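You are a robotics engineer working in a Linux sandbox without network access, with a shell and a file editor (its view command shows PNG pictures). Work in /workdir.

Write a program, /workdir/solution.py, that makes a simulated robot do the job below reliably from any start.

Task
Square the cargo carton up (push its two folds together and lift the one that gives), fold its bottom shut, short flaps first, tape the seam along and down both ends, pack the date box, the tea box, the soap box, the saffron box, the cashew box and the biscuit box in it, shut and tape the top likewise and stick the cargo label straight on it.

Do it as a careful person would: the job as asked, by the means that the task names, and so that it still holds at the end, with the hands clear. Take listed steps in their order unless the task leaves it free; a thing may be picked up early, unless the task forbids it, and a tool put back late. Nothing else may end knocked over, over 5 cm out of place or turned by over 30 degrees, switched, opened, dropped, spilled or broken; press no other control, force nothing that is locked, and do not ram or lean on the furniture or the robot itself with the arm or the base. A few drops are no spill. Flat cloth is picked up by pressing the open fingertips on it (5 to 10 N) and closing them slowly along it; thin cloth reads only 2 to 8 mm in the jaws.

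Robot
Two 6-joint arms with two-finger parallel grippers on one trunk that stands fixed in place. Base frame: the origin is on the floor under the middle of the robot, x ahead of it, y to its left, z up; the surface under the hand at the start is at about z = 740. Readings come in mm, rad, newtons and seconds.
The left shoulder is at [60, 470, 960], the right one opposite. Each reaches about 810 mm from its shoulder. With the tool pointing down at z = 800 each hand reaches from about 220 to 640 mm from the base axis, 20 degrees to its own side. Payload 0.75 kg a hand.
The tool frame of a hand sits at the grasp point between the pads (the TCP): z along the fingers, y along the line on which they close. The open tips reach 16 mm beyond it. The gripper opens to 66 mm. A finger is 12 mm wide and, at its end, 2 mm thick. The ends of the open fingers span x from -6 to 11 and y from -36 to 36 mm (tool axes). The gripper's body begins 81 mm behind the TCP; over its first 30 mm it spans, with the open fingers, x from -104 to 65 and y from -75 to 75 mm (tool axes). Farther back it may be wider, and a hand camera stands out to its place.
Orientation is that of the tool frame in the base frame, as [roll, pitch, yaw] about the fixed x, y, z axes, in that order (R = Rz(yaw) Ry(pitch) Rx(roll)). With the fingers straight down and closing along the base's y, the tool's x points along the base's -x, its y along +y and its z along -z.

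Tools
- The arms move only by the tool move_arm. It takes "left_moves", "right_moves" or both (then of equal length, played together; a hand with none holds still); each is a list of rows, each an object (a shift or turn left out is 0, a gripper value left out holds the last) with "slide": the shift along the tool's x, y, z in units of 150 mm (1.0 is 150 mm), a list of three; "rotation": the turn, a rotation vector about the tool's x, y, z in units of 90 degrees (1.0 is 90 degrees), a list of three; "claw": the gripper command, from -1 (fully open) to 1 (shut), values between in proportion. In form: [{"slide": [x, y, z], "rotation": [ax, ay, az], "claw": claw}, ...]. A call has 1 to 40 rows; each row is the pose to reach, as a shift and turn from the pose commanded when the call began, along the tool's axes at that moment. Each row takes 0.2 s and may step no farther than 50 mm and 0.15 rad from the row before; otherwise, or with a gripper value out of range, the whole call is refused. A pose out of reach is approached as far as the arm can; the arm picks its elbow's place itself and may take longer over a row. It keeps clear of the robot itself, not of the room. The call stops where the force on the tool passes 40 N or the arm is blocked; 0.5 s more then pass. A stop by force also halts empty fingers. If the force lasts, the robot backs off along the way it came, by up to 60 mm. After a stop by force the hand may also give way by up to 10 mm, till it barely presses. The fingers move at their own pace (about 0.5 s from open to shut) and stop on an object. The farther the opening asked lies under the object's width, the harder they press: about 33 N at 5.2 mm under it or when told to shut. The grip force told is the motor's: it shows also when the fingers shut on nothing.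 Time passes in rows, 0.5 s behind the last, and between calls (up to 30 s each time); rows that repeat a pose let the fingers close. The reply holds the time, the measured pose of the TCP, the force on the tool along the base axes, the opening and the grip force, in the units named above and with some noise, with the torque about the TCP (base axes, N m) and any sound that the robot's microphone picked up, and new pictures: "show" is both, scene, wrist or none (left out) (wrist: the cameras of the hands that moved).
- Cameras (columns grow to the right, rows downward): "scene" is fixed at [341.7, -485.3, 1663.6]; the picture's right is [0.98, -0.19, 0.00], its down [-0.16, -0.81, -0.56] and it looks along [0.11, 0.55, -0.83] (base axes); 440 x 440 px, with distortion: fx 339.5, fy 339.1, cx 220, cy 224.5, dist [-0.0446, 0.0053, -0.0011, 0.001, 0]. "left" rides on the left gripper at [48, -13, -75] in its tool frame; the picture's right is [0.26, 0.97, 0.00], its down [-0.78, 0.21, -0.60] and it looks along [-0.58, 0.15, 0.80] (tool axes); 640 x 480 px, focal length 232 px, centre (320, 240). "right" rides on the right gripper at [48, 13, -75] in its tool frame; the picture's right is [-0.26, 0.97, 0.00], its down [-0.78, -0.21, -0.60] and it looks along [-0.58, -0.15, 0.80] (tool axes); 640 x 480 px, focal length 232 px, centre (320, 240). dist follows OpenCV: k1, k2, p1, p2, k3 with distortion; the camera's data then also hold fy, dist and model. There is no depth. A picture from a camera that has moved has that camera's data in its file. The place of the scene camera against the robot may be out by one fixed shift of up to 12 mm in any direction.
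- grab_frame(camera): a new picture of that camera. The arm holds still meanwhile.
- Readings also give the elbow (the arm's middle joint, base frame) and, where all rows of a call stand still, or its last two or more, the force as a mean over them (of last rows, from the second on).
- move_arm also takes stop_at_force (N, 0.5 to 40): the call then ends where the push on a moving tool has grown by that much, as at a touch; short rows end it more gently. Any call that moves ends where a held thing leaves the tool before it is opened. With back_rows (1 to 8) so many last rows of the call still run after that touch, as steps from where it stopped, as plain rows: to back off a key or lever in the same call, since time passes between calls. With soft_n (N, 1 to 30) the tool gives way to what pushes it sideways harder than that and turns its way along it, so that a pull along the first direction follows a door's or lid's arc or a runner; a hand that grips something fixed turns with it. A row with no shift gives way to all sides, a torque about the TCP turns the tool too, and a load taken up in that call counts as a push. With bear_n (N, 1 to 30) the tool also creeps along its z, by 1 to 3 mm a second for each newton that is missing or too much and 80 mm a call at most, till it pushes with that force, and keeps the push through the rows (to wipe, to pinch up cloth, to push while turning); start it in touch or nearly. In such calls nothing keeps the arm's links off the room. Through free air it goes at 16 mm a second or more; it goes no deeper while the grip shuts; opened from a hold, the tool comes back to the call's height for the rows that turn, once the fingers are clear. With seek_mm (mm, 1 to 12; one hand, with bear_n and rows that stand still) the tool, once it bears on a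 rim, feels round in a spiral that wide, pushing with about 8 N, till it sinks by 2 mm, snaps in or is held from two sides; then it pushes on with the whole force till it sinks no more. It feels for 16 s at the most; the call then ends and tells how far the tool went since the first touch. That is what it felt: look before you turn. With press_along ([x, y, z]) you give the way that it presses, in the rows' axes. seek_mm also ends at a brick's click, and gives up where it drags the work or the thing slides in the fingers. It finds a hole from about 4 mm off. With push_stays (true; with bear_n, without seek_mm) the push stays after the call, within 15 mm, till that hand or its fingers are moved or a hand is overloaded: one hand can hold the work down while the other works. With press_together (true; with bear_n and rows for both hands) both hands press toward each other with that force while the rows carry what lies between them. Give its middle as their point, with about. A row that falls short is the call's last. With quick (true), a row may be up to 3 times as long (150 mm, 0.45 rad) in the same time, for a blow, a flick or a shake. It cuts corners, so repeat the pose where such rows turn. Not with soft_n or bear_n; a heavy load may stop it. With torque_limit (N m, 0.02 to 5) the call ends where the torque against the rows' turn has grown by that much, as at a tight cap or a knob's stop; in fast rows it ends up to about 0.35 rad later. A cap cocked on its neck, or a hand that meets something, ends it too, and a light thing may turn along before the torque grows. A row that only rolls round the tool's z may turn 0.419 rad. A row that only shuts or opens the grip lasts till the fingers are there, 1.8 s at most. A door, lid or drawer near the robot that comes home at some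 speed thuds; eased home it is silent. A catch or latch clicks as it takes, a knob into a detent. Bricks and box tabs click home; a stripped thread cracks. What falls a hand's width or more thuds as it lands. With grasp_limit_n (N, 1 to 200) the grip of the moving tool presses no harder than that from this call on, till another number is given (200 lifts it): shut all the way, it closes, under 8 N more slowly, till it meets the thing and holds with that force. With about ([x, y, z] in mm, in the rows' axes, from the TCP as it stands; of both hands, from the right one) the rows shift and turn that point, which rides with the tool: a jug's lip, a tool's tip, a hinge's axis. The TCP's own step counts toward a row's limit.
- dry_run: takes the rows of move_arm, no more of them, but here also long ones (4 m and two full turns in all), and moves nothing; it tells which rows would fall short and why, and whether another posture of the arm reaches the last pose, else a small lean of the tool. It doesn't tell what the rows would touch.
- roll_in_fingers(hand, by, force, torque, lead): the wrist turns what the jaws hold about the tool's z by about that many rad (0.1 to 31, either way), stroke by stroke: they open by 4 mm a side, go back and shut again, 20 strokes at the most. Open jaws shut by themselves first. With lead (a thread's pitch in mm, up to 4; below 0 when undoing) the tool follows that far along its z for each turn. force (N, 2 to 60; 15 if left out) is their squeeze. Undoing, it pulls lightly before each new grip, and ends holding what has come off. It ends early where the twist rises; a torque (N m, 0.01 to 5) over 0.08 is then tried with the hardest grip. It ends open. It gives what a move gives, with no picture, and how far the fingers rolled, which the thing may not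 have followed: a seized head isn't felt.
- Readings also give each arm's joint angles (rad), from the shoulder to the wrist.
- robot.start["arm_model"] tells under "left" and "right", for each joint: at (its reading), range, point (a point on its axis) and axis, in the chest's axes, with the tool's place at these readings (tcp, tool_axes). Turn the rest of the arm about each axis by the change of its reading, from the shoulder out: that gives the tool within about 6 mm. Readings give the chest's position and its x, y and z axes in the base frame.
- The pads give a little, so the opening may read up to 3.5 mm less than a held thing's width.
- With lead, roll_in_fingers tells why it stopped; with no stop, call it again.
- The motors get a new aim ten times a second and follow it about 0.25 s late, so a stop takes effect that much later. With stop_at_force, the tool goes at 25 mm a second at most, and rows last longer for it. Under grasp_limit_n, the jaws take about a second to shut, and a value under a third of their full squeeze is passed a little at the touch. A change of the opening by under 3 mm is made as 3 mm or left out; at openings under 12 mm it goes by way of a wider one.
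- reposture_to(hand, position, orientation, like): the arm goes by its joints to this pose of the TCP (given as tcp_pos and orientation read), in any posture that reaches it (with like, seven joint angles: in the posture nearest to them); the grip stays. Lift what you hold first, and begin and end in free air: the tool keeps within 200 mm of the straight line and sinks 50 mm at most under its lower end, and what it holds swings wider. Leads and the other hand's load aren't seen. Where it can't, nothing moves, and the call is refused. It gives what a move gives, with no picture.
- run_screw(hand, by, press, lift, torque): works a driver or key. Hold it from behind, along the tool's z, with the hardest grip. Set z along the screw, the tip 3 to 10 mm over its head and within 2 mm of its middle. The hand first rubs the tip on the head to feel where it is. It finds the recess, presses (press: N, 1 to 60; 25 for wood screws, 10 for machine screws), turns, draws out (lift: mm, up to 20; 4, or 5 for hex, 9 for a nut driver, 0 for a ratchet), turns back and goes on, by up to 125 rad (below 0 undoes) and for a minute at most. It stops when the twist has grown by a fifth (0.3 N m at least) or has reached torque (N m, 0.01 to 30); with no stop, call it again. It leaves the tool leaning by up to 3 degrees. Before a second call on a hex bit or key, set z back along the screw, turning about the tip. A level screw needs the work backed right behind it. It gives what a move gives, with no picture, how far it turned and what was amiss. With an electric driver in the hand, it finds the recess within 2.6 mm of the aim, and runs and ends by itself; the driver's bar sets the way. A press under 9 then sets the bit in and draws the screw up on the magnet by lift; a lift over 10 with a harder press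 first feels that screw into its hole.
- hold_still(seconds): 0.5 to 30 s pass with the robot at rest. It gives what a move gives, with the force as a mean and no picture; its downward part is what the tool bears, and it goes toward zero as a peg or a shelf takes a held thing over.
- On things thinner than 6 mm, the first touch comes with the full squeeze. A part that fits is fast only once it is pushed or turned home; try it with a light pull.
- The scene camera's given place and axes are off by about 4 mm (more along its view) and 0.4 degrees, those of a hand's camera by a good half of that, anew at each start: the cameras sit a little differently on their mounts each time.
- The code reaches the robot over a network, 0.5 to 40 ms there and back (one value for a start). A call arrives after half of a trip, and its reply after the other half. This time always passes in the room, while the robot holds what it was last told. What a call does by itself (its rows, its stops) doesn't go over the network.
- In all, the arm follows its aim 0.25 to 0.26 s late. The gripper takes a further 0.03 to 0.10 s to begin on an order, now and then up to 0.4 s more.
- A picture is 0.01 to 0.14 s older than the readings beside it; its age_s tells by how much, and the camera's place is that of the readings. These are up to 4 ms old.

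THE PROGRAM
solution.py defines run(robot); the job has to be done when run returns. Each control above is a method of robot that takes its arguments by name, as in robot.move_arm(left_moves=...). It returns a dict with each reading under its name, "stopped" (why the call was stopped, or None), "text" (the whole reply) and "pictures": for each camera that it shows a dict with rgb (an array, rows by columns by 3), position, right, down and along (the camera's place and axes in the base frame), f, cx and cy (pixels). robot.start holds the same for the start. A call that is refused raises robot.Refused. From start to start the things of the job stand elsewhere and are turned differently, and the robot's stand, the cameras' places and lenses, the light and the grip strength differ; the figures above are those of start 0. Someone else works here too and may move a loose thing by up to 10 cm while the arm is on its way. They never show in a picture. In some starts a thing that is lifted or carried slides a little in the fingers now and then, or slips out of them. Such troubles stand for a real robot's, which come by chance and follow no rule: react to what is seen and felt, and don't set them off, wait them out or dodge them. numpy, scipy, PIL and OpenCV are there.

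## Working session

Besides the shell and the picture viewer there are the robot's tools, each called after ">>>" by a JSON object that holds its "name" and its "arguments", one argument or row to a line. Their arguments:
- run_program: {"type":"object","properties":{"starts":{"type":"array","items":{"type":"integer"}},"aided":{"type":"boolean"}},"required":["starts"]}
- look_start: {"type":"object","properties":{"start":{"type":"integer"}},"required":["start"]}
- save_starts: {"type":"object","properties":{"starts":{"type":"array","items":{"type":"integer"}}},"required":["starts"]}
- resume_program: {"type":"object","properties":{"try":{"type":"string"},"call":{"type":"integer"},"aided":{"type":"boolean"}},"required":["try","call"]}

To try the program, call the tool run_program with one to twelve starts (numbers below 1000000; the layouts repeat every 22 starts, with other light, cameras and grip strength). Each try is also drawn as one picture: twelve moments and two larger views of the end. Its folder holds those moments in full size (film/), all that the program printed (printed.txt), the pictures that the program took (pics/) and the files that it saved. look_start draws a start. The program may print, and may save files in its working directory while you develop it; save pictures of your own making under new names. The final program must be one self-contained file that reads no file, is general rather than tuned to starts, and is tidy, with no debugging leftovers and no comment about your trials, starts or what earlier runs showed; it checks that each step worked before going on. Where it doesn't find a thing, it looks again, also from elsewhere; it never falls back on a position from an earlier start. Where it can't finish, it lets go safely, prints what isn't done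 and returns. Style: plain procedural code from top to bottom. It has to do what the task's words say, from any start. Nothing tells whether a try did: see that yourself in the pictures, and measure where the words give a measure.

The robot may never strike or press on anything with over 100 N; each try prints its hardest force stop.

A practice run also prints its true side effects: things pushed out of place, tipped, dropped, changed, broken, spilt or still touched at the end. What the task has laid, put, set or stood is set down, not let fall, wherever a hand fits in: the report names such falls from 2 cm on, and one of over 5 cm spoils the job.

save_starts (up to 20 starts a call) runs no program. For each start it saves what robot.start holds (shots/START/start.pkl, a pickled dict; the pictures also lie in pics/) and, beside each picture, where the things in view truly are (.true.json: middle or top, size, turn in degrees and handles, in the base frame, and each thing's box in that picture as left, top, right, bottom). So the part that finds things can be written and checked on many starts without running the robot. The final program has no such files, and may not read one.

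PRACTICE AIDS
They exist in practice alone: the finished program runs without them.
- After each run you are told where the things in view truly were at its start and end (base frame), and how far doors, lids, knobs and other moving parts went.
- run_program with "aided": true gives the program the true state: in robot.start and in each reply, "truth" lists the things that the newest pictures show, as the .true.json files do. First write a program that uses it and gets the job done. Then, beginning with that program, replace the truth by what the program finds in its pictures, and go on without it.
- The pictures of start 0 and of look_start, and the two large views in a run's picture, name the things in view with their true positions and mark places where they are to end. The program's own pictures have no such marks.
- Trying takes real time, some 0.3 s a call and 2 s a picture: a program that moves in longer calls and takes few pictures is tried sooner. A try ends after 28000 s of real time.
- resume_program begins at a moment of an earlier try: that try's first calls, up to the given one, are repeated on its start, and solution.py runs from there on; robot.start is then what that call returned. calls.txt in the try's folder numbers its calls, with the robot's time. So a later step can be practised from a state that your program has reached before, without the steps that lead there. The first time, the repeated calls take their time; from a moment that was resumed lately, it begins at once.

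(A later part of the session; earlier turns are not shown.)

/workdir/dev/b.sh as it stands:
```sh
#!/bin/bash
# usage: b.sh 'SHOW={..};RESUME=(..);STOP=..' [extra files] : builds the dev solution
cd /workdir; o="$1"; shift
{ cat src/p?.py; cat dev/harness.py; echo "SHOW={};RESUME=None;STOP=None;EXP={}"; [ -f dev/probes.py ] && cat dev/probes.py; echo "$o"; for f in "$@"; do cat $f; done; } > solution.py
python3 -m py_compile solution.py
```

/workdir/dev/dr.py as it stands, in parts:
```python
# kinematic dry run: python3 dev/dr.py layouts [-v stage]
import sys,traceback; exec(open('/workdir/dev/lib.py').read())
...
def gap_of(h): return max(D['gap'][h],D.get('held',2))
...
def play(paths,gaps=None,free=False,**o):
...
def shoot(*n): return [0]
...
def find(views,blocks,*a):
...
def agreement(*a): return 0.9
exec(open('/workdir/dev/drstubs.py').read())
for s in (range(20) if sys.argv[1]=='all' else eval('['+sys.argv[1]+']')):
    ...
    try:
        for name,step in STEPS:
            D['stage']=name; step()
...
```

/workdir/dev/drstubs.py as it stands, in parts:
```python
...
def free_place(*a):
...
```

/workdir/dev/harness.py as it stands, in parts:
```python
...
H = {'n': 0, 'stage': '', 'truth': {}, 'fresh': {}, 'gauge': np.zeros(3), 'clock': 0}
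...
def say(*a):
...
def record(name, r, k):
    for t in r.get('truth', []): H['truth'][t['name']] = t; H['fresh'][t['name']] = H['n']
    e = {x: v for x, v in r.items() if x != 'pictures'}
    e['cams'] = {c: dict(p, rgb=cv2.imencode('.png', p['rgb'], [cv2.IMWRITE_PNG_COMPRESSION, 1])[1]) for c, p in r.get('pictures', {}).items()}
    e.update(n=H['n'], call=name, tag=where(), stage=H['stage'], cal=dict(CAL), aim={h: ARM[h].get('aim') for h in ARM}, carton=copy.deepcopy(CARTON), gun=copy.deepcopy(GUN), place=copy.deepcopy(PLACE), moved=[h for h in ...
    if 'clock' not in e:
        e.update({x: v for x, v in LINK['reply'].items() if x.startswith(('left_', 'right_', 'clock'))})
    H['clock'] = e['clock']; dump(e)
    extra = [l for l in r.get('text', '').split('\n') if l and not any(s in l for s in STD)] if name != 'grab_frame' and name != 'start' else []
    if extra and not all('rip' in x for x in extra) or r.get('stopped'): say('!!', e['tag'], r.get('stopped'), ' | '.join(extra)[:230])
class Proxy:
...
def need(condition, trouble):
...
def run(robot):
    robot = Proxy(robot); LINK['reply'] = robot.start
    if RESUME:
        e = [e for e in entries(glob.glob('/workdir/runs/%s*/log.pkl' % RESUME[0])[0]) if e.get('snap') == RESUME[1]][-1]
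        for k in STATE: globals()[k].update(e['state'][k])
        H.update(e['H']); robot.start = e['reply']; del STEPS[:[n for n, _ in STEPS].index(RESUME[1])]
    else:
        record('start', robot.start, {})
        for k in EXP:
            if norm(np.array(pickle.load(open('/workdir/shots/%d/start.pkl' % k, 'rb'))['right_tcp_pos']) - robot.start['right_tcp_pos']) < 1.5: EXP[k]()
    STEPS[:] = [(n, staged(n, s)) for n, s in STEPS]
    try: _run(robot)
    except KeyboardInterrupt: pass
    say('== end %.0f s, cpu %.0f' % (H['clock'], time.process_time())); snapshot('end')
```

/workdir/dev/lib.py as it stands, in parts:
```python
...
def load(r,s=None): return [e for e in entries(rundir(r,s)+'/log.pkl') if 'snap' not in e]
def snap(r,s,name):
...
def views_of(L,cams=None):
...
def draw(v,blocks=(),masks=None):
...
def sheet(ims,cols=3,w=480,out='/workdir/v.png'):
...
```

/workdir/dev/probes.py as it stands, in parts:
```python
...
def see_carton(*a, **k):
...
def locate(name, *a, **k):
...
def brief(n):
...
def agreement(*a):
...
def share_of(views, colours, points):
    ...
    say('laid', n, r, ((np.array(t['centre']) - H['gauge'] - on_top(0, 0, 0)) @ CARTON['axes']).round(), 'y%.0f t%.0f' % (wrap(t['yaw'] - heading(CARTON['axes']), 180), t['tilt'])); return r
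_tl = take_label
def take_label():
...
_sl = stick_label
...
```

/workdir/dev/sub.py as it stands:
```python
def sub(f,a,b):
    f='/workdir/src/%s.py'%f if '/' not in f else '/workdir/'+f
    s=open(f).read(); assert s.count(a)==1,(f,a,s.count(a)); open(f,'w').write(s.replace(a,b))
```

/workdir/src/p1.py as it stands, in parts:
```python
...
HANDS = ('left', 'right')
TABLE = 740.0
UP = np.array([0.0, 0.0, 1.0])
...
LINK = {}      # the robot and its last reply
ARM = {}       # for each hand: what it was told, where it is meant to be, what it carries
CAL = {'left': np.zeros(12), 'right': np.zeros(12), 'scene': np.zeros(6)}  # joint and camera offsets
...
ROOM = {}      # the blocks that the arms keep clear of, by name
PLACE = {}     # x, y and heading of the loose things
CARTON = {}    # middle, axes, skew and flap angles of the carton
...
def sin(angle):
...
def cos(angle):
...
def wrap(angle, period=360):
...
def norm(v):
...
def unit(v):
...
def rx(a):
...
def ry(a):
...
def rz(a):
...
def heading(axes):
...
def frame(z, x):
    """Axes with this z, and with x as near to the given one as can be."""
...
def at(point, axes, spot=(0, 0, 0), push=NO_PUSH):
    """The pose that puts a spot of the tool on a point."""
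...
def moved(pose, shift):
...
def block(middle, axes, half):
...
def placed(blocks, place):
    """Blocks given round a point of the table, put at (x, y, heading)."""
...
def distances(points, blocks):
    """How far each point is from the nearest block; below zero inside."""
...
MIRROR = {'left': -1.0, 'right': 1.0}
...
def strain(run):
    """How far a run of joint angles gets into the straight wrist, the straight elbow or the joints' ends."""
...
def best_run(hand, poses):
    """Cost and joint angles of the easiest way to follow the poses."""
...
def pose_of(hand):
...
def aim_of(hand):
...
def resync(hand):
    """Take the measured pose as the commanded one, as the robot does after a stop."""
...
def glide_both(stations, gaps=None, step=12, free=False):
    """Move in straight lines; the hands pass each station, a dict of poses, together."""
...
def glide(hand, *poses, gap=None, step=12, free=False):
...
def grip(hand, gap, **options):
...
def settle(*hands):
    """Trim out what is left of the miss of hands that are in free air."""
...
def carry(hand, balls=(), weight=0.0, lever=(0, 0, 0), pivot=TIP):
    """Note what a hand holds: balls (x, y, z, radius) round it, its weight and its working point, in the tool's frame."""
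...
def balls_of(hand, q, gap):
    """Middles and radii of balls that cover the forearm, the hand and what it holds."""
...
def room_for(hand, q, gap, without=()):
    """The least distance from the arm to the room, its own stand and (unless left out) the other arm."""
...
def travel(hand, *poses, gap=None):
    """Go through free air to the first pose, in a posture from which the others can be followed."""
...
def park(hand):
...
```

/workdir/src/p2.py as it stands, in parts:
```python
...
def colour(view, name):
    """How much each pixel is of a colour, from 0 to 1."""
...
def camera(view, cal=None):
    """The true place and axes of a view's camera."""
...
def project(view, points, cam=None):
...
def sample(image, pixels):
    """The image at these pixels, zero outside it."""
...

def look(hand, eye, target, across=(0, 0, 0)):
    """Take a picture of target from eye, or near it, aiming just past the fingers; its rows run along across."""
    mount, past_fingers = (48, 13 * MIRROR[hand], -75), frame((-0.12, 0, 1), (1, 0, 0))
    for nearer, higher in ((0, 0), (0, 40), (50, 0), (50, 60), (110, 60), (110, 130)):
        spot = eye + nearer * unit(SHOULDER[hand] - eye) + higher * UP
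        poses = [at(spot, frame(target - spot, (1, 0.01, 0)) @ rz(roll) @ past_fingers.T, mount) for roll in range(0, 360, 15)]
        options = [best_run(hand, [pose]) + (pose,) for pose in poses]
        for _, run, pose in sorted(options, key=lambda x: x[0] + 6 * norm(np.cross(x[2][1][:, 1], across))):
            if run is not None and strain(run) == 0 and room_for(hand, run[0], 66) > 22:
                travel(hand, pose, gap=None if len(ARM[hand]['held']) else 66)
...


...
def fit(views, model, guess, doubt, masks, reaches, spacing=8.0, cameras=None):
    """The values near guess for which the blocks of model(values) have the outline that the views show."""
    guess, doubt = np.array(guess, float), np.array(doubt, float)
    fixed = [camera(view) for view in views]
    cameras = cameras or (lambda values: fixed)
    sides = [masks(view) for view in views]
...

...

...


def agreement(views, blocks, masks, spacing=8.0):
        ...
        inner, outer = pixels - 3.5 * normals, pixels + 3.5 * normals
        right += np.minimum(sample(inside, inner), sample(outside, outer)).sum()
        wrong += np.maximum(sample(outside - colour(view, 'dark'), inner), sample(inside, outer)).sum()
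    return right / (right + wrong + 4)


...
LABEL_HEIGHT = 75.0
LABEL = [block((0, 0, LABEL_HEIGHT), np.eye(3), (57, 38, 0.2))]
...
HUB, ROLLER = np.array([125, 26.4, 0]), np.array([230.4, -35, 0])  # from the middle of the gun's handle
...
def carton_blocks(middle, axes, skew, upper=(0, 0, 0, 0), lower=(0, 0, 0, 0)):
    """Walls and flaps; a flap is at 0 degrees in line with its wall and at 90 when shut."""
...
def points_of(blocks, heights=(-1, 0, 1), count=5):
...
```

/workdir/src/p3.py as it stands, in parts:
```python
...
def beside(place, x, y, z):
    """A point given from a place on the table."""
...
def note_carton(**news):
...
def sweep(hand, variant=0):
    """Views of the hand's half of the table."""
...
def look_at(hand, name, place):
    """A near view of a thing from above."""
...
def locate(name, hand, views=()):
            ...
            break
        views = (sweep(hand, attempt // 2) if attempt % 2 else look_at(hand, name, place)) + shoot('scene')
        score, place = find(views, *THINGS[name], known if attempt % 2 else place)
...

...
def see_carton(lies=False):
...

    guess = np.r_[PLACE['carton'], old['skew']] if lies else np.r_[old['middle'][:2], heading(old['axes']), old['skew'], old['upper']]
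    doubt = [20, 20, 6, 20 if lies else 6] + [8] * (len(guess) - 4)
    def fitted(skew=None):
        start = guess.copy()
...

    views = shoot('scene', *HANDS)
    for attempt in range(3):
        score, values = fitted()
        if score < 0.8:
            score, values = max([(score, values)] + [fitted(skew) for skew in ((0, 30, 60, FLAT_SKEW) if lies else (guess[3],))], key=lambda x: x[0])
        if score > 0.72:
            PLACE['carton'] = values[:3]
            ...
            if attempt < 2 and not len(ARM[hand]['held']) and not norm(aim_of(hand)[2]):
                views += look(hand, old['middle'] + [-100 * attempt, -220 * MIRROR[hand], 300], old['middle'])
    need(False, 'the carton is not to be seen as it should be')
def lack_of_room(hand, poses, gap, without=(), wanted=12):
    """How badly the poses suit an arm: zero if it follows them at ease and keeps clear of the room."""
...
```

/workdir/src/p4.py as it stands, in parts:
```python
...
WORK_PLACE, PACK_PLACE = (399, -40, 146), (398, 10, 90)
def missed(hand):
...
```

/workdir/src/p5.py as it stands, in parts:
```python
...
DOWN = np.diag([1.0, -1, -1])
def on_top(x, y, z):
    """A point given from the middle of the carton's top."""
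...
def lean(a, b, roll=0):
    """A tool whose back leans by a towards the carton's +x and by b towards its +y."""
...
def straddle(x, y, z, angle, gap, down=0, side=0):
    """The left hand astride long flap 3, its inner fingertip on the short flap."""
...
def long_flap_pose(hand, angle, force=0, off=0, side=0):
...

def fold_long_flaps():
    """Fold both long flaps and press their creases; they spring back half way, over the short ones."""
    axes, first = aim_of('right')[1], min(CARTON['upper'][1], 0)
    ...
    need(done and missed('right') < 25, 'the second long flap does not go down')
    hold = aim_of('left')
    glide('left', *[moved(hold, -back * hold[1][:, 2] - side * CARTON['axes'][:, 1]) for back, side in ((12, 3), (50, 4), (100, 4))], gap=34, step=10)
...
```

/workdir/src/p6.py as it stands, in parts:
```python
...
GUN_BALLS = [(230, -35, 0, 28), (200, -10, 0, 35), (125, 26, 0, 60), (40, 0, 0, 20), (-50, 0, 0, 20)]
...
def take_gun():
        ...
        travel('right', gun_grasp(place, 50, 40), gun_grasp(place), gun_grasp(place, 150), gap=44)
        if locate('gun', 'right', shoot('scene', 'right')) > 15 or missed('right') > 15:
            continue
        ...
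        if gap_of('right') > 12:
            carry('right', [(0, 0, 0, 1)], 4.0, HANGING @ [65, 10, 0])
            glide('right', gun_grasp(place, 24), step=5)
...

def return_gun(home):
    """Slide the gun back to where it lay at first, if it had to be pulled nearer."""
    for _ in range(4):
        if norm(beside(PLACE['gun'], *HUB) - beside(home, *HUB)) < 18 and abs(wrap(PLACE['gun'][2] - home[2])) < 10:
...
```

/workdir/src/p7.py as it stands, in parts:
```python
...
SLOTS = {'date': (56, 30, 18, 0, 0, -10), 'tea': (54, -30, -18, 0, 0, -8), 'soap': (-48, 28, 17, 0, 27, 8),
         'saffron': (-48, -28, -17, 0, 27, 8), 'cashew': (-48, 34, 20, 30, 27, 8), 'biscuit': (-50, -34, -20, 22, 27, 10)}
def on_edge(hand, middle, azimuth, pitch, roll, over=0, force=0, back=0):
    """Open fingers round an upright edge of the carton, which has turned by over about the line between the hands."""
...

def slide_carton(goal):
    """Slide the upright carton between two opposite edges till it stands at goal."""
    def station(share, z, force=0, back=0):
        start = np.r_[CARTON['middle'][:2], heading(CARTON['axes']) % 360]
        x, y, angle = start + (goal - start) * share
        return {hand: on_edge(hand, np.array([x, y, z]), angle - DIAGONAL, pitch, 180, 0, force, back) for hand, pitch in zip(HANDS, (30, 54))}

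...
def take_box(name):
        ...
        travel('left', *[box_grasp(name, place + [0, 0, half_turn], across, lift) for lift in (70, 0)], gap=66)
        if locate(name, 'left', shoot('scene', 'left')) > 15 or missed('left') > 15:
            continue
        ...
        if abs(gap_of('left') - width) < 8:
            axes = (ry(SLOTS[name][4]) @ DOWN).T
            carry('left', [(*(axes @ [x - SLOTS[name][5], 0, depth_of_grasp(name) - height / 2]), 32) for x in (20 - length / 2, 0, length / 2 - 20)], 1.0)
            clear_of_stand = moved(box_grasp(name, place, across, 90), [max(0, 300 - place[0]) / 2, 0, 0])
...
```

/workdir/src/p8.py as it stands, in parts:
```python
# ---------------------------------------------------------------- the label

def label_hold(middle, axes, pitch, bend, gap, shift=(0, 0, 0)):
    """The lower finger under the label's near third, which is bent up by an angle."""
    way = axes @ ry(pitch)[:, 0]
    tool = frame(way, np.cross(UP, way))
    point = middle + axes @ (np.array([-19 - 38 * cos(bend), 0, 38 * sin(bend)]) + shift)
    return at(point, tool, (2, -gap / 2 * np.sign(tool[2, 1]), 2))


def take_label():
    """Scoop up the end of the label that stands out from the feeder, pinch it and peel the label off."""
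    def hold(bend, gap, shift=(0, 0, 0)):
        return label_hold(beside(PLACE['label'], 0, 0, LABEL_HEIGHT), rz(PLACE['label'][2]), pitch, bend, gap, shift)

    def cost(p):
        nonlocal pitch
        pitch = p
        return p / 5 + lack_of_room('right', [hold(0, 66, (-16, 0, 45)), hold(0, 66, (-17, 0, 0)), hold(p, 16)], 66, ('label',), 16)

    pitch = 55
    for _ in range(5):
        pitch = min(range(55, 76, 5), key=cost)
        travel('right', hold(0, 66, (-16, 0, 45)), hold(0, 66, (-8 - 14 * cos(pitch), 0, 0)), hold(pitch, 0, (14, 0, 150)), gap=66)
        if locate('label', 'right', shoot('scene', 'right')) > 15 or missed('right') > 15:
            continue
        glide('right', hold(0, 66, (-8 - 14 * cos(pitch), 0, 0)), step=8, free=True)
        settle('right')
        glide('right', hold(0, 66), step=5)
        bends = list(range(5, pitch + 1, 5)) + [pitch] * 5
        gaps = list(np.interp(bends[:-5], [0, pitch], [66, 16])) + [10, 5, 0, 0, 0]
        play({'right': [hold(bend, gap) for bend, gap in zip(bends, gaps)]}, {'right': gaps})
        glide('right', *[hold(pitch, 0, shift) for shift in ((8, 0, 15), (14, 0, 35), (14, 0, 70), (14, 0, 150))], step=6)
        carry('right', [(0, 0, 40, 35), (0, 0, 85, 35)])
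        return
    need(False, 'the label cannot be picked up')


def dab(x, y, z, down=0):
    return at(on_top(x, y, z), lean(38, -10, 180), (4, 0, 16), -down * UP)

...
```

View /workdir/v.png

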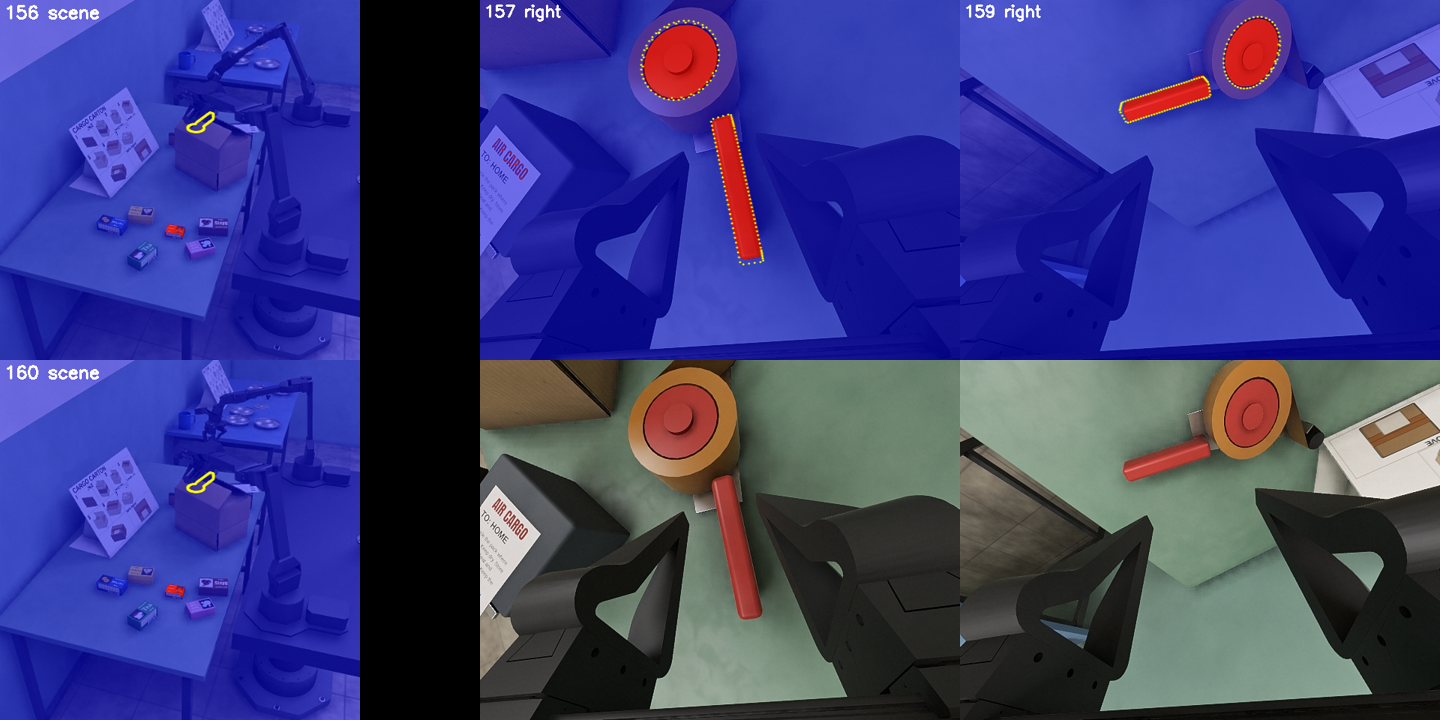

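```bash
cd /workdir; cat > dev/t8.py <<'E'
exec(open('/workdir/dev/lib.py').read())
L=load('084',0); snap('084',0,'end')
V=views_of([e for e in L if 477<=e['n']<=485 and e['call']=='grab_frame']); print([(v['n'],v['name']) for v in V])
B=carton_blocks(**CARTON); print(CARTON['upper'],[round(float(agreement([v],B,card_in_room)),2) for v in V])
sheet([draw(v,B,card_in_room) for v in V[:3]]+[v['rgb'] for v in V[:3]])
E
python3 dev/t8.py
```

```text
[(478, 'scene'), (479, 'left'), (480, 'right'), (483, 'left'), (485, 'left')]
[87.  83.5 88.8 87. ] [0.96, 0.22, 0.68, 0.75, 0.44]
```

View /workdir/v.png

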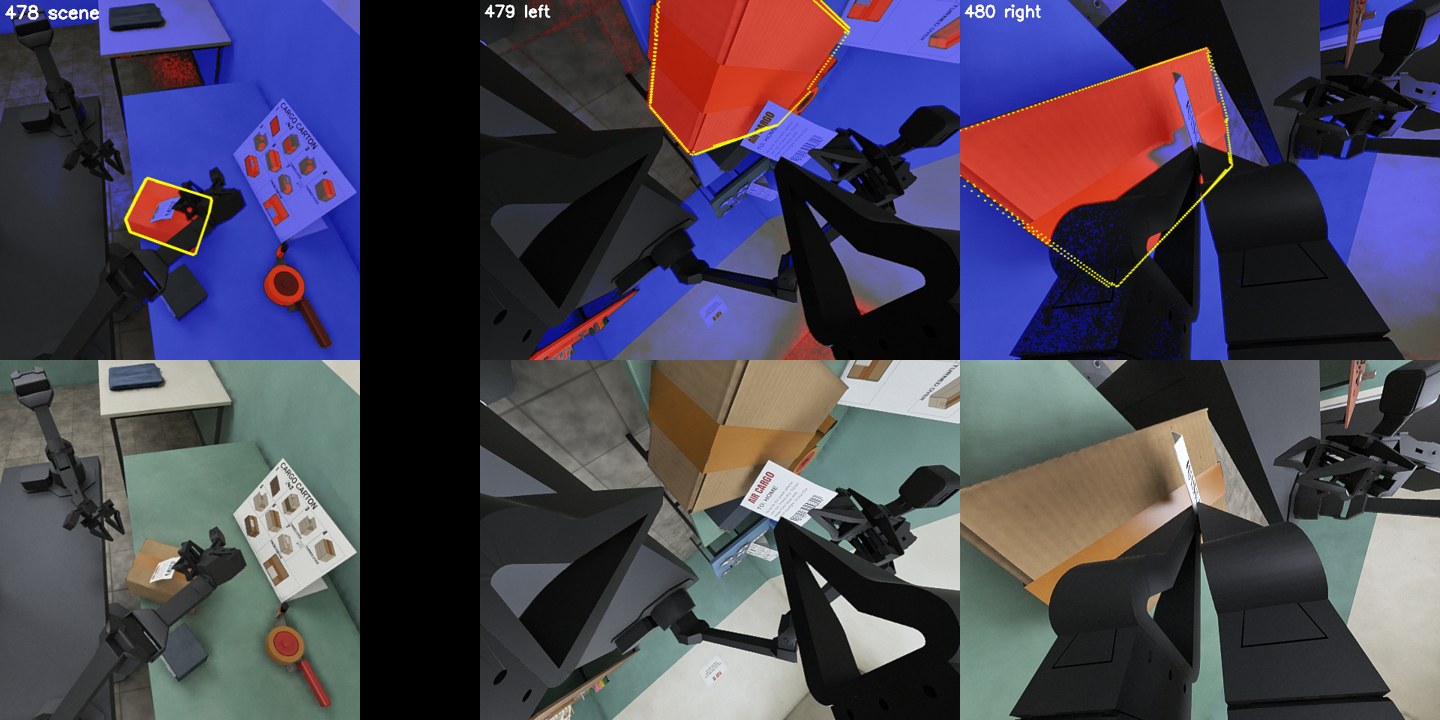

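```bash
cd /workdir; python3 - <<'E'
exec(open('/workdir/dev/sub.py').read())
sub('p2',"""        right += np.minimum(sample(inside, inner), sample(outside, outer)).sum()
        wrong += np.maximum(sample(outside - colour(view, 'dark'), inner), sample(inside, outer)).sum()""",
"""        right += np.minimum(sample(inside, inner), sample(np.maximum(outside, 0.6 * (1 - inside)), outer)).sum()
        wrong += np.maximum(sample(outside - colour(view, 'dark'), inner), sample(inside, outer)).sum()""")
sub('p2',"""def look(hand,""","""def without_loads(view):
    \"\"\"The view with whatever the hands hold blacked out.\"\"\"
    shell = np.array([unit(np.array(way) - 1.0) for way in np.ndindex(3, 3, 3) if way != (1, 1, 1)])
    for hand in HANDS:
        point, axes, _ = pose_of(hand)
        for ball in ARM[hand]['held']:
            pixels = project(view, point + axes @ ball[:3] + ball[3] * shell)
            pixels = pixels[np.abs(pixels).max(1) < 5000].astype(np.int32)
            for layer in ('light', 'sat') if len(pixels) else ():
                cv2.fillConvexPoly(view[layer], cv2.convexHull(pixels), 0)
    return view


def look(hand,""")
sub('p3',"    views = shoot('scene', *HANDS)\n","    views = [without_loads(view) for view in shoot('scene', *HANDS)]\n")
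sub('p3',"views += look(hand, old['middle'] + [-100 * attempt, -220 * MIRROR[hand], 300], old['middle'])","views += map(without_loads, look(hand, old['middle'] + [-100 * attempt, -220 * MIRROR[hand], 300], old['middle']))")
sub('p3',"views = (sweep(hand, attempt // 2) if attempt % 2 else look_at(hand, name, place)) + shoot('scene')","views = sweep(hand, attempt // 2) + shoot('scene') if attempt % 2 else look_at(hand, name, place)")
sub('p6',"if locate('gun', 'right', shoot('scene', 'right')) > 15","if locate('gun', 'right', shoot('right')) > 15")
sub('p6',"    locate('gun', 'right', shoot('scene', 'right'))","    locate('gun', 'right', shoot('right'))")
sub('p7',"shoot('scene', 'left')) > 15","shoot('left')) > 15")
sub('p8',"shoot('scene', 'right')) > 15","shoot('right')) > 15")
sub('p8',"[(0, 0, 40, 35), (0, 0, 85, 35)]","[(0, 0, 25, 42), (0, 0, 70, 42)]")
sub('dev/harness.py',"aim={h: ARM[h].get('aim') for h in ARM},","aim={h: ARM[h].get('aim') for h in ARM}, held={h: ARM[h].get('held') for h in ARM},")
E
cat > dev/t9.py <<'E'
# scores of see_carton at the right and at wrong priors
exec(open('/workdir/dev/lib.py').read())
rng=np.random.default_rng(0)
for s in eval('['+sys.argv[2]+']'):
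    L=load(sys.argv[1],s); out=[]
    for i,e in enumerate(L):
        if 'see_carton' in e['tag'] and 'scene' in e['cams'] and e['call']=='grab_frame' and e['carton']['axes'][2,2]>.5:
            CAL.update(e['cal']); CARTON.update(e['carton']); V=views_of(L[i:i+3])
            for h in HANDS: ARM[h]={'held':e.get('held',{}).get(h,np.zeros((0,4)))}
            if 'held' not in e:
                if e['stage']=='label': ARM['right']['held']=np.array([(0,0,25,42),(0,0,70,42)])
                elif e['stage'].startswith('tape') and e['right_finger_gap']<30:
                    g=e['gun']; ARM['right']['held']=np.array([(*(g['roller']+g['axes']@(np.array(b[:3])-ROLLER)),b[3]) for b in GUN_BALLS])
            V=[without_loads(v) for v in V]; old=dict(CARTON)
            model=lambda v: carton_blocks(**dict(old,middle=np.r_[v[:2],old['middle'][2]],axes=rz(v[2]),skew=v[3],upper=v[4:]))
            g=np.r_[old['middle'][:2],heading(old['axes']),old['skew'],old['upper']]; d=[20,20,6,6,8,8,8,8]
            v=fit(V,model,g,d,card_in_room,(20,10,5,3)); sc=agreement(V,model(v),card_in_room); bad=[]
            for k in range(2):
                a=rng.uniform(0,360); w=fit(V,model,g+np.r_[60*cos(a),60*sin(a),rng.normal()*10,0,0,0,0,0],d,card_in_room,(20,10,5,3))
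                if norm((w-v)[:3])>12: bad.append(agreement(V,model(w),card_in_room))
            out.append('%s %.2f/%.2f'%(e['tag'].split('/')[-3][:9],sc,max(bad+[0])))
    print(s,'; '.join(out))
E
time python3 dev/t9.py 084 0,18,14
```

```text
0 carry_by_ 0.97/0.00; fold_shor 0.89/0.00; trap_shor 0.94/0.00; fold_long 0.68/0.00; fold_long 0.84/0.00; shut_flap 0.94/0.00; lay_tape 0.96/0.00; lay_tape 0.89/0.00; tape_hold 0.96/0.00; turn_over 0.96/0.00; turn_over 0.87/0.40; lay_box 0.91/0.00; lay_box 0.91/0.00; lay_box 0.95/0.00; lay_box 0.95/0.00; lay_box 0.93/0.00; lay_box 0.96/0.00; slide_car 0.80/0.26; slide_car 0.83/0.00; fold_shor 0.74/0.26; trap_shor 0.93/0.00; fold_long 0.95/0.00; fold_long 0.89/0.00; shut_flap 0.91/0.00; lay_tape 0.92/0.54; lay_tape 0.86/0.00; tape_hold 0.79/0.00; stick_lab 0.70/0.00
18 carry_by_ 0.78/0.39; fold_shor 0.92/0.45; trap_shor 0.83/0.00; fold_long 0.90/0.00; fold_long 0.79/0.20; shut_flap 0.85/0.00; lay_tape 0.91/0.00; lay_tape 0.85/0.18; tape_hold 0.86/0.00; turn_over 0.90/0.00; turn_over 0.87/0.00; lay_box 0.89/0.00; lay_box 0.89/0.00; lay_box 0.88/0.00; lay_box 0.86/0.00; lay_box 0.87/0.00; lay_box 0.89/0.00; slide_car 0.76/0.25; slide_car 0.83/0.00; fold_shor 0.90/0.00; trap_shor 0.90/0.00; fold_long 0.85/0.00; fold_long 0.81/0.00; shut_flap 0.79/0.34; lay_tape 0.89/0.21; lay_tape 0.88/0.00; tape_hold 0.74/0.00; stick_lab 0.94/0.29
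14 carry_by_ 0.87/0.00; fold_shor 0.94/0.00; trap_shor 0.92/0.00; fold_long 0.86/0.00; fold_long 0.87/0.00; shut_flap 0.88/0.00
real	0m52.099s
user	0m51.566s
sys	0m0.182s
```

```bash
cd /workdir; python3 - <<'E'
exec(open('/workdir/dev/sub.py').read())
s=open('/workdir/src/p3.py').read()
a=s.index("    guess = np.r_[PLACE['carton'], old['skew']]"); b=s.index("    def fitted(skew=None):")
s=s[:a]+"""    braced = max(old['upper'][0], old['upper'][2], *old['lower']) > 75
    if lies:
        guess, doubt = np.r_[PLACE['carton'], old['skew']], [20, 20, 6, 20]
    else:
        guess = np.r_[old['middle'][:2], heading(old['axes']), 0 if braced else old['skew'], old['upper']]
        doubt = [20, 20, 6, 1.5 if braced else 6] + [8 if angle < 80 else 1 for angle in old['upper']]

"""+s[b:]
open('/workdir/src/p3.py','w').write(s)
sub('p3',"if score < 0.8:","if score < 0.75:")
sub('p3',"if score > 0.72:","if score > 0.62:")
E
cat > dev/t10.py <<'E'
exec(open('/workdir/dev/lib.py').read())
snap('084',18,'slide'); CAL.update({k:v*0 for k,v in CAL.items()})
st=np.array([401,8,87.]); goal=np.array([399,-40,146.])
for hand in HANDS:
  for p in range(20,80,6):
    poses=[on_edge(hand,np.r_[(st+(goal-st)*f)[:2],z],(st+(goal-st)*f)[2]-29,p,180,0,0,b) for f,z,b in [(0,860,65)]+[(k/10,820,0) for k in range(11)]+[(1,865,60)]]
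    c,run=best_run(hand,poses)
    if run is not None: print(hand,p,'%.0f'%strain(run),run[[0,1,6,11],4].round(),'%.0f'%min(room_for(hand,q,66,('carton',)+HANDS) for q in run),'%.0f'%min((lambda P,r:(distances(P[:11],ROOM['carton'])-r[:11]).min())(*balls_of(hand,q,66)) for q in run[:2]))
E
python3 dev/t10.py
```

```text
left 20 4 [-98. -89. -62. -54.] 42 33
left 26 1 [-95. -86. -56. -44.] 49 23
left 32 0 [-92. -83. -50. -33.] 57 14
left 38 0 [89. 79. 46. 23.] 65 8
left 44 4 [86. 77. 42. 13.] 74 4
left 50 9 [84. 74. 40.  7.] 78 4
left 56 4 [81. 72. 40. 12.] 78 6
left 62 0 [80. 71. 42. 21.] 78 -0
left 68 0 [78. 70. 45. 30.] 79 -10
left 74 0 [77. 70. 49. 39.] 79 -16
right 20 0 [-59. -58. -62. -85.] -24 35
right 26 0 [-47. -47. -55. -81.] -17 25
right 32 0 [-34. -36. -49. -78.] -5 15
right 38 0 [-23. -25. -44. -74.] 6 8
right 44 4 [-12. -14. -39. -71.] 17 4
right 50 11 [ 5.  5. 37. 68.] 28 4
right 56 8 [11.  8. 36. 66.] 39 5
right 62 0 [20. 17. 37. 64.] 50 3
right 68 0 [29. 27. 40. 63.] 60 -6
right 74 0 [37. 36. 45. 63.] 71 -15
```

```bash
cd /workdir; grep -h '!!' runs/084_start{3,8,0,14}/out.txt | cut -c1-210; python3 - <<'E'
exec(open('/workdir/dev/sub.py').read())
sub('p7',"zip(HANDS, (30, 54))","zip(HANDS, (30, 59))")
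s=open('/workdir/src/p5.py').read()
a=s.index("def fold_long_flaps():"); b=s.index("    hold = aim_of('left')")
s=s[:a]+'''def fold_second_long_flap():
    """The right hand folds long flap 1, pushing against the left one, and ends with a finger on it and one on its wall."""
    axes, first = aim_of('right')[1], min(CARTON['upper'][1], 0)
    glide('right', moved(aim_of('right'), CARTON['axes'] @ [0, 10, 15]), at(on_top(-75, 30, 70), axes), at(on_top(-45, 70, 125), lean(-12, 25)), step=15)
    angles = np.linspace(first, 90, 31)
    forces, gaps = np.interp(angles, [0, 14, 78, 90], [0, 9.5, 11, 22]), list(np.interp(angles, [40, 70], [10, 16]))
    for _ in range(3):
        glide('right', moved(long_flap_pose('right', first, off=15), 55 * UP), step=15, free=True)
        see_carton()
        glide('right', long_flap_pose('right', first, off=15), gap=66, free=True)
        held = [straddle(88, -80, -7, np.interp(a, [36, 60], [48, 22]), gap, np.interp(a, [50, 80], [11, 3]), force * cos(a))
                for a, force, gap in zip(angles, forces, gaps)]
        glide_both([{'left': held[0], 'right': long_flap_pose('right', first, off=3)}], {'left': 10})
        pressing = [long_flap_pose('right', a, force) for a, force in zip(angles, forces)]
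        if play({'left': held, 'right': pressing}, {'left': gaps}) and missed('right') < 20:
            return
        glide('right', moved(pose_of('right'), CARTON['axes'] @ [0, 25, 40]))
        note_carton(upper=(90, 30, 90, 20))
    need(False, 'the second long flap does not go down')


def fold_first_long_flap():
    """The left hand folds long flap 3; both creases are pressed, and spring back half way over the short flaps."""
'''+s[b:]
s=s.replace("    fold_long_flaps()\n","    fold_second_long_flap()\n    fold_first_long_flap()\n")
open('/workdir/src/p5.py','w').write(s)
open('/workdir/src/p8.py','w').write('''# ---------------------------------------------------------------- the label

LABEL_ACROSS = 42   # from the seam to the label's middle


def label_hold(middle, axes, pitch, bend, gap, shift=(0, 0, 0), lie=(0, 0, 0)):
    """The lower finger under the label's near third, which is bent up by an angle; lie is its shift and turn in the fingers."""
    way = axes @ ry(pitch)[:, 0]
    tool = frame(way, np.cross(UP, way))
    point = middle + axes @ (np.array([-19 - 38 * cos(bend), 0, 38 * sin(bend)]) + shift)
    return at(point, tool @ ry(-lie[2]), (2 + lie[0], -gap / 2 * np.sign(tool[2, 1]), 2 + lie[1]))


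def on_feeder(pitch, bend, gap, shift=(0, 0, 0)):
    return label_hold(beside(PLACE['label'], 0, 0, LABEL_HEIGHT), rz(PLACE['label'][2]), pitch, bend, gap, shift)


def label_approach(pitch):
    return [on_feeder(pitch, 0, 66, shift) for shift in ((-16, 0, 45), (-8 - 14 * cos(pitch), 0, 0), (0, 0, 0))]


def take_label():
    """Scoop up the end of the label that stands out from the feeder, pinch it and peel the label off."""
    for _ in range(5):
        pitch = min(range(55, 76, 5), key=lambda p: p / 5 + lack_of_room('right', label_approach(p)[:2] + [on_feeder(p, p, 16)], 66, ('label',), 16))
        travel('right', *label_approach(pitch), on_feeder(pitch, pitch, 0, (14, 0, 150)), gap=66)
        if locate('label', 'right', shoot('right')) > 15 or missed('right') > 15:
            continue
        glide('right', label_approach(pitch)[1], step=8, free=True)
        settle('right')
        glide('right', label_approach(pitch)[2], step=5)
        bends = list(range(5, pitch + 1, 5)) + [pitch] * 5
        gaps = list(np.interp(bends[:-5], [0, pitch], [66, 16])) + [10, 5, 0, 0, 0]
        play({'right': [on_feeder(pitch, bend, gap) for bend, gap in zip(bends, gaps)]}, {'right': gaps})
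        ARM['right']['taken at'] = aim_of('right')
        glide('right', *[on_feeder(pitch, pitch, 0, shift) for shift in ((8, 0, 15), (14, 0, 35), (14, 0, 70), (14, 0, 150))], step=6)
        carry('right', [(0, 0, 25, 42), (0, 0, 70, 42)])
        views = look('left', beside(PLACE['label'], 120, 170, 290), beside(PLACE['label'], 0, 0, 120))
        if share_of(views, ('white',), points_of(placed([block((20, 0, LABEL_HEIGHT), np.eye(3), (30, 30, 0))], PLACE['label']), (1,), 10)) < 0.2:
            return
        carry('right')
    need(False, 'the label cannot be picked up')


def see_label(views):
    """Measure the shift and turn of the label in the right hand's fingers."""
    point, axes, _ = pose_of('right')

    def model(values):
        edge, own, blocks = point + axes @ [2 + values[0], 0, 2 + values[1]], axes @ ry(values[2]), []
        for bend in (0, *values[3:]):
            own = own @ rx(bend)
            blocks.append(block(edge + 19 * own[:, 2], own, (38, 0.2, 19)))
            edge = edge + 38 * own[:, 2]
        return blocks

    values = fit(views, model, np.zeros(5), [8, 8, 8, 15, 15], white_on_rest, (40, 20, 10, 4), 4.0)
    need(agreement(views, model(values), white_on_rest, 4.0) > 0.5, 'the label has slipped out of the fingers')
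    return values[:3]


def dab(x, z, down=0):
    return at(on_top(x, LABEL_ACROSS - 3, z), lean(38, -10, 180), (4, 0, 16), -down * UP)


def stick_label():
    """Lay the label along the seam, press its far end down, draw the fingers out and press all of it."""
    def hold(shift, gap=0):
        return label_hold(on_top(0, LABEL_ACROSS, 0), CARTON['axes'], 40, 40, gap, shift, lie)

    lie = (0, 0, 0)
    travel('right', hold((10, 0, 75)), hold((0, 0, 2)))
    views = look('left', on_top(150, 10, 190), on_top(0, LABEL_ACROSS, 50), CARTON['axes'][:, 1])
    lie = see_label(views)
    see_carton()
    glide('right', hold((10, 0, 75)), free=True)
    settle('right')
    glide('right', *[hold(shift) for shift in ((10, 0, 60), (8, 0, 50), (6, 0, 38), (4, 0, 24), (2, 0, 10), (0, 0, 2))], step=5)
    travel('left', dab(55, 50), dab(48, 0), gap=36)
    glide('left', dab(44, 10), dab(44, 0), dab(44, 0, 7), step=5)
    carry('right')
    gaps = [4, 8, 12, 14, 14]
    play({'right': [hold((0, 0, 2), gap) for gap in gaps]}, {'right': gaps})
    pose = aim_of('right')
    glide('right', moved(pose, -50 * pose[1][:, 2] - 15 * CARTON['axes'][:, 0]), step=4)
    glide('right', moved(aim_of('right'), [0, -90, 50]), free=True)
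    park('right')
    glide('left', dab(44, 0), dab(44, 18), step=6)
    for x in (15, -10, -30, -48):
        glide('left', dab(x + 6, 30), dab(x, 8), dab(x, 0), dab(x, 0, 8), dab(x, 0, 8), dab(x, 0), dab(x, 30), step=6)


def check_label():
    views = look('left', on_top(60, 0, 220), on_top(0, 20, 0), CARTON['axes'][:, 0])
    see_carton()
    lying_on_top = [block((0, 0, on_top(0, 0, 0.5)[2] - TABLE), np.eye(3), LABEL[0][2])]
    score, place = find(views, lying_on_top, ('white',), 0.3, white_on_rest, range(0, 180, 10), on_top(0, LABEL_ACROSS, 0))
    need(score > 0.6, 'the label is not seen flat on the carton')
    need(abs(wrap(place[2] - heading(CARTON['axes']), 180)) < 8, 'the label sticks askew')


def label_carton():
    take_label()
    stick_label()
    check_label()


''')
E
cat > dev/t11.py <<'E'
exec(open('/workdir/dev/lib.py').read())
ims=[]; _a=agreement
def agreement(V,B,m,sp):
    r=_a(V,B,m,sp); print('score %.2f'%r); ims.append(draw(V[0],B,m)); return r
_f=fit
def fit(*a): r=_f(*a); print(r); return r
for s,ns in ((0,(479,483,485)),(18,(449,))):
    L=load('084',s); snap('084',s,'end')
    for n in ns:
        V=views_of([e for e in L if e['n']==n],('left',))
        try: see_label(V)
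        except RuntimeError as e: print(e)
L=load('084',18); V=views_of(L[-1:]); 
print(find(V,[block((0, 0, on_top(0, 0, 0.5)[2] - TABLE), np.eye(3), LABEL[0][2])],('white',),0.3,white_on_rest,range(0,180,10),on_top(0,42,0)))
sheet(ims)
E
python3 dev/t11.py
```

```text
127 !! shut_flaps/fold_long_flaps:1257 stopped in row 7 (left hand): the held thing left the tool; the commanded pose is now the measured one 
128 !! shut_flaps/fold_long_flaps:1257 stopped in row 4 (left hand): the held thing left the tool; the commanded pose is now the measured one 
117 !! shut_flaps/trap_short_flaps:1241 stopped in row 13 (left hand): the held thing left the tool; the commanded pose is now the measured one 
183 !! tape_seam/lay_tape:1421 None heard: snap
439 !! tape_seam/lay_tape:1421 None heard: snap
133 !! shut_flaps/trap_short_flaps:1241 stopped in row 13 (left hand): the held thing left the tool; the commanded pose is now the measured one 
[-1.2 -0.6 -0.2  9.   6.1]
score 0.95
[-2.6 -1.8 -0.2 10.1  3.5]
score 0.89
[-2.2 -1.  -0.2 10.4  2.6]
score 0.92
[ 0.1  2.  -0.3  9.   4.5]
score 0.91
[375.6 -74.  148.6]
score 0.95
(np.float32(0.94871795), array([375.6, -74. , 148.6]))
```

View /workdir/v.png

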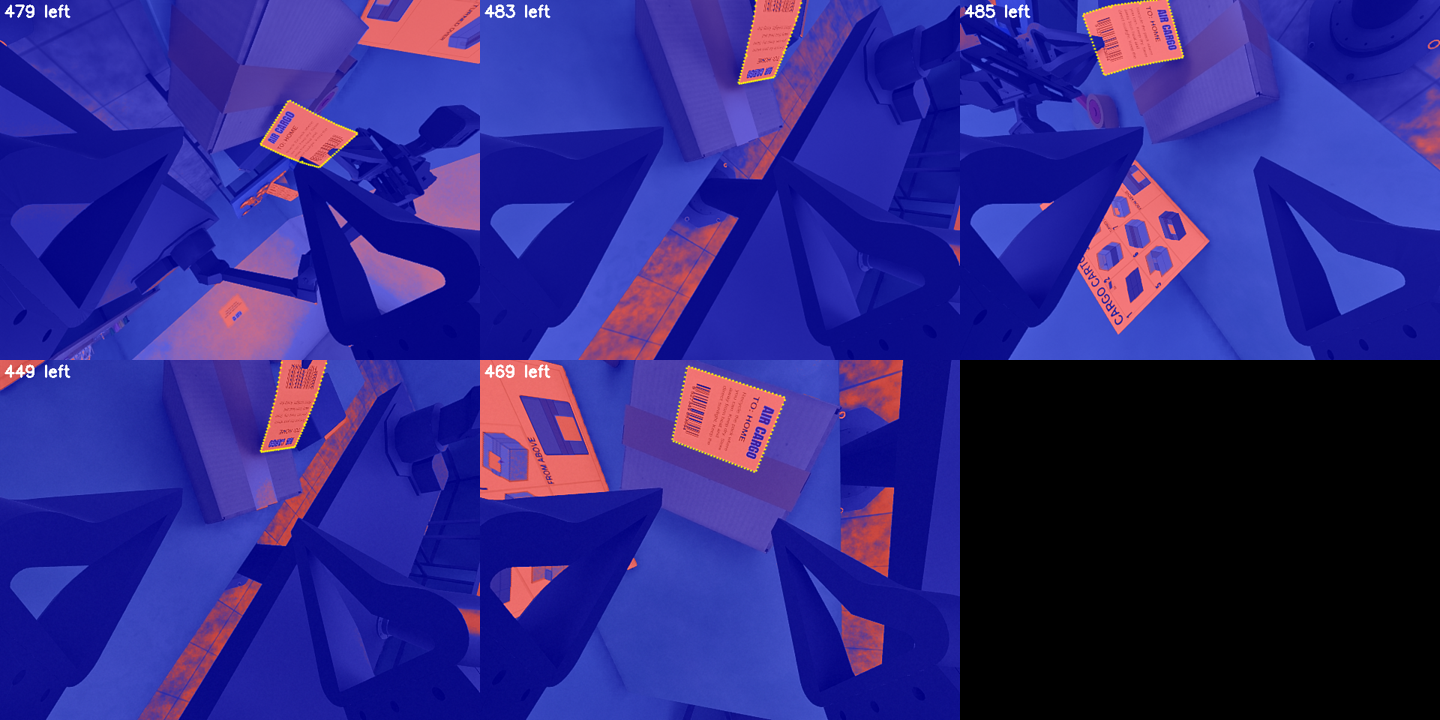

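```bash
cd /workdir; python3 - <<'E'
exec(open('/workdir/dev/sub.py').read())
sub('p8',"""        ARM['right']['taken at'] = aim_of('right')
""","""        ARM['right']['taken'] = aim_of('right')
""")
sub('p8',"""        views = look('left', beside(PLACE['label'], 120, 170, 290), beside(PLACE['label'], 0, 0, 120))
        if share_of(views, ('white',), points_of(placed([block((20, 0, LABEL_HEIGHT), np.eye(3), (30, 30, 0))], PLACE['label']), (1,), 10)) < 0.2:
            return
        carry('right')
""","""        return
""")
sub('p8','''def see_label(views):
    """Measure the shift and turn of the label in the right hand's fingers."""
    point''','''def over_carton(shift, lie=(0, 0, 0), gap=0):
    return label_hold(on_top(0, LABEL_ACROSS, 0), CARTON['axes'], 40, 40, gap, shift, lie)


def see_label():
    """The shift and turn of the label in the right hand's fingers, or None if it is not there."""
    point''')
sub('p8',"""    values = fit(views, model, np.zeros(5), [8, 8, 8, 15, 15], white_on_rest, (40, 20, 10, 4), 4.0)
    need(agreement(views, model(values), white_on_rest, 4.0) > 0.5, 'the label has slipped out of the fingers')
    return values[:3]
""","""    for eye in ((150, 0, 190), (110, -90, 210)):
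        views = look('left', on_top(*eye), on_top(0, LABEL_ACROSS, 60), CARTON['axes'][:, 1])
        values = fit(views, model, np.zeros(5), [8, 8, 8, 15, 15], white_on_rest, (40, 20, 10, 4), 4.0)
        if agreement(views, model(values), white_on_rest, 4.0) > 0.6:
            return values[:3]
    return None
""")
s=open('/workdir/src/p8.py').read()
a=s.index("def stick_label():"); b=s.index("    travel('left', dab(55, 50)")
s=s[:a]+'''def stick_label(lie):
    """Lay the label along the seam, press its far end down, draw the fingers out and press all of it."""
    see_carton()
    glide('right', over_carton((10, 0, 75), lie), free=True)
    settle('right')
    glide('right', *[over_carton((z / 6, 0, z), lie) for z in (60, 36, 12, 2)], step=5)
'''+s[b:]
s=s.replace("[hold((0, 0, 2), gap) for","[over_carton((0, 0, 2), lie, gap) for")
a=s.index("def label_carton():")
s=s[:a]+'''def label_carton():
    for _ in range(3):
        take_label()
        travel('right', over_carton((10, 0, 75)), over_carton((0, 0, 2)))
        lie = see_label()
        if lie is not None:
            stick_label(lie)
            check_label()
            return
        carry('right')
    need(False, 'the label does not stay in the fingers')


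'''
open('/workdir/src/p8.py','w').write(s)
sub('p2',"""    fixed = [camera(view) for view in views]
""","""    if not views:
        return guess
    fixed = [camera(view) for view in views]
""")
open('/workdir/src/p9.py','w').write('''# ---------------------------------------------------------------- the job

def let_go():
    """Put back what the hands hold, open them and draw them away."""
    for hand in HANDS:
        try:
            resync(hand)
            if len(ARM[hand]['held']):
                travel(hand, moved(ARM[hand]['taken'], 80 * UP), ARM[hand]['taken'])
                glide(hand, ARM[hand]['taken'], step=6)
            carry(hand)
            grip(hand, min(66, gap_of(hand) + 20))
            glide(hand, moved(aim_of(hand), 30 * UP - 50 * aim_of(hand)[1][:, 2]))
            park(hand)
        except Exception as trouble:
            print('The %s hand is not drawn away: %s' % (hand, trouble))


STEPS = [('finding the things', survey), ('squaring the carton', square), ('standing it bottom up', stand_up),
         ('shutting the bottom', shut_flaps), ('taping the bottom', tape_seam), ('turning it over', turn_over),
         ('packing', pack), ('turning it for shutting', slide_carton), ('shutting the top', shut_flaps), ('taping the top', tape_seam),
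         ('putting the tape gun back', return_gun), ('labelling', label_carton)]


def run(robot):
    LINK.update(robot=robot, reply=robot.start)
    for number, (_, step) in enumerate(STEPS):
        try:
            step()
        except Exception as trouble:
            print('Stopped, as %s. Not done: %s.' % (trouble, ', '.join(name for name, _ in STEPS[number:])))
            let_go()
            return
    for hand in HANDS:
        park(hand)
    print('The carton is packed, taped and labelled.')
''')
sub('p6','''def return_gun(home):
    """Slide the gun back to where it lay at first, if it had to be pulled nearer."""
''','''def return_gun():
    """Slide the gun back to where it lay at first, if it had to be pulled nearer."""
    home = PLACE['gun at first']
''')
sub('p6',"""            carry('right', [(0, 0, 0, 1)], 4.0,""","""            ARM['right']['taken'] = aim_of('right')
            carry('right', [(0, 0, 0, 1)], 4.0,""")
sub('p7','''def slide_carton(goal):
    """Slide the upright carton between two opposite edges till it stands at goal."""
''','''def slide_carton():
    """Slide the upright carton between two opposite edges to where it can be shut and taped."""
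    goal = free_place(*WORK_PLACE)

''')
sub('p7',"""            axes = (ry(SLOTS[name][4]) @ DOWN).T
""","""            axes, ARM['left']['taken'] = (ry(SLOTS[name][4]) @ DOWN).T, aim_of('left')
""")
sub('dev/harness.py',"    robot = Proxy(robot);","    STEPS[:] = list(zip('survey square stand shut1 tape1 flip pack slide shut2 tape2 home label'.split(), [s for _, s in STEPS]))\n    robot = Proxy(robot);")
sub('dev/dr.py',"for name,step in STEPS:","for name,(_,step) in zip('survey square stand shut1 tape1 flip pack slide shut2 tape2 home label'.split(),STEPS):")
s=open('/workdir/dev/probes.py').read(); a=s.index("_tl = take_label")
open('/workdir/dev/probes.py','w').write(s[:a]+'''_sl = see_label
def see_label():
    r = _sl(); say('see_label', r, '%.2f' % H['score'], brief('cargo label')); return r
_cl = check_label
def check_label():
    try: _cl()
    finally:
        t = H['truth']['cargo label']
        say('label', ((np.array(t['centre']) - H['gauge'] - on_top(0, 0, 0)) @ CARTON['axes']).round(), 'y%.1f' % wrap(t['yaw'] - heading(CARTON['axes']) - 90, 180), t['tilt'], t['foot_top_z'], '%.2f' % H['score'])
''')
open('/workdir/dev/drstubs.py','a').write('''def fit(views,model,guess,*a): return np.array(guess,float)
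def check_label(): look('left', on_top(60, 0, 220), on_top(0, 20, 0), CARTON['axes'][:, 0])
_look=look
def look(*a):
    r=_look(*a)
    if not r: D['info'].append('no look %s %s'%(D['stage'],a[0]))
    return r
''')
E
python3 dev/dr.py 0,3,9,14 | cut -c1-600
```

```text
0 885s cpu 16 drag carton [427. 107.  17.]->[460.  90.  12.] cost 4 drag gun [ 741. -480.   92.]->[ 617. -463.   72.] soap 15/-20 drag gun [ 617. -463.   72.]->[ 741. -480.   92.] | slide_carton:63 r strain -5; slide_carton:64 r strain -5; stick_label:77 arms 3
3 869s cpu 17 drag carton [370. 135.   0.]->[480. 150.   0.] cost 0 | take_box:110 l beam 8; take_box:111 l beam 8; take_box:116 l beam -2; slide_carton:63 r strain -5; slide_carton:64 r strain -5; take_label:29 r beam -6; take_label:31 r beam -3; take_label:34 r beam 5; stick_label:77 arms 3
9 870s cpu 16 drag carton [470. 135.   0.]->[480. 130.  12.] cost 5 saffron 1010/0 drag saffron [665. 215.  65.]->[605. 215.  95.] | slide_carton:63 r strain -5; slide_carton:64 r strain -5; stick_label:77 arms 3
14 852s cpu 16 drag carton [513. 170.   1.]->[520. 130. -12.] cost 2 | slide_carton:63 r strain -5; slide_carton:64 r strain -5; stick_label:77 arms 3
```

```bash
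cd /workdir; python3 - <<'E'
exec(open('/workdir/dev/sub.py').read())
sub('p8',"lean(38, -10, 180)","lean(44, -10, 180)")
E
python3 dev/dr.py 14 | cut -c1-600; dev/b.sh "SHOW={}"
```

```text
14 851s cpu 17 drag carton [513. 170.   1.]->[520. 130. -12.] cost 2 | slide_carton:63 r strain -5; slide_carton:64 r strain -5; stick_label:77 arms 3; stick_label:87 l carton -9
```

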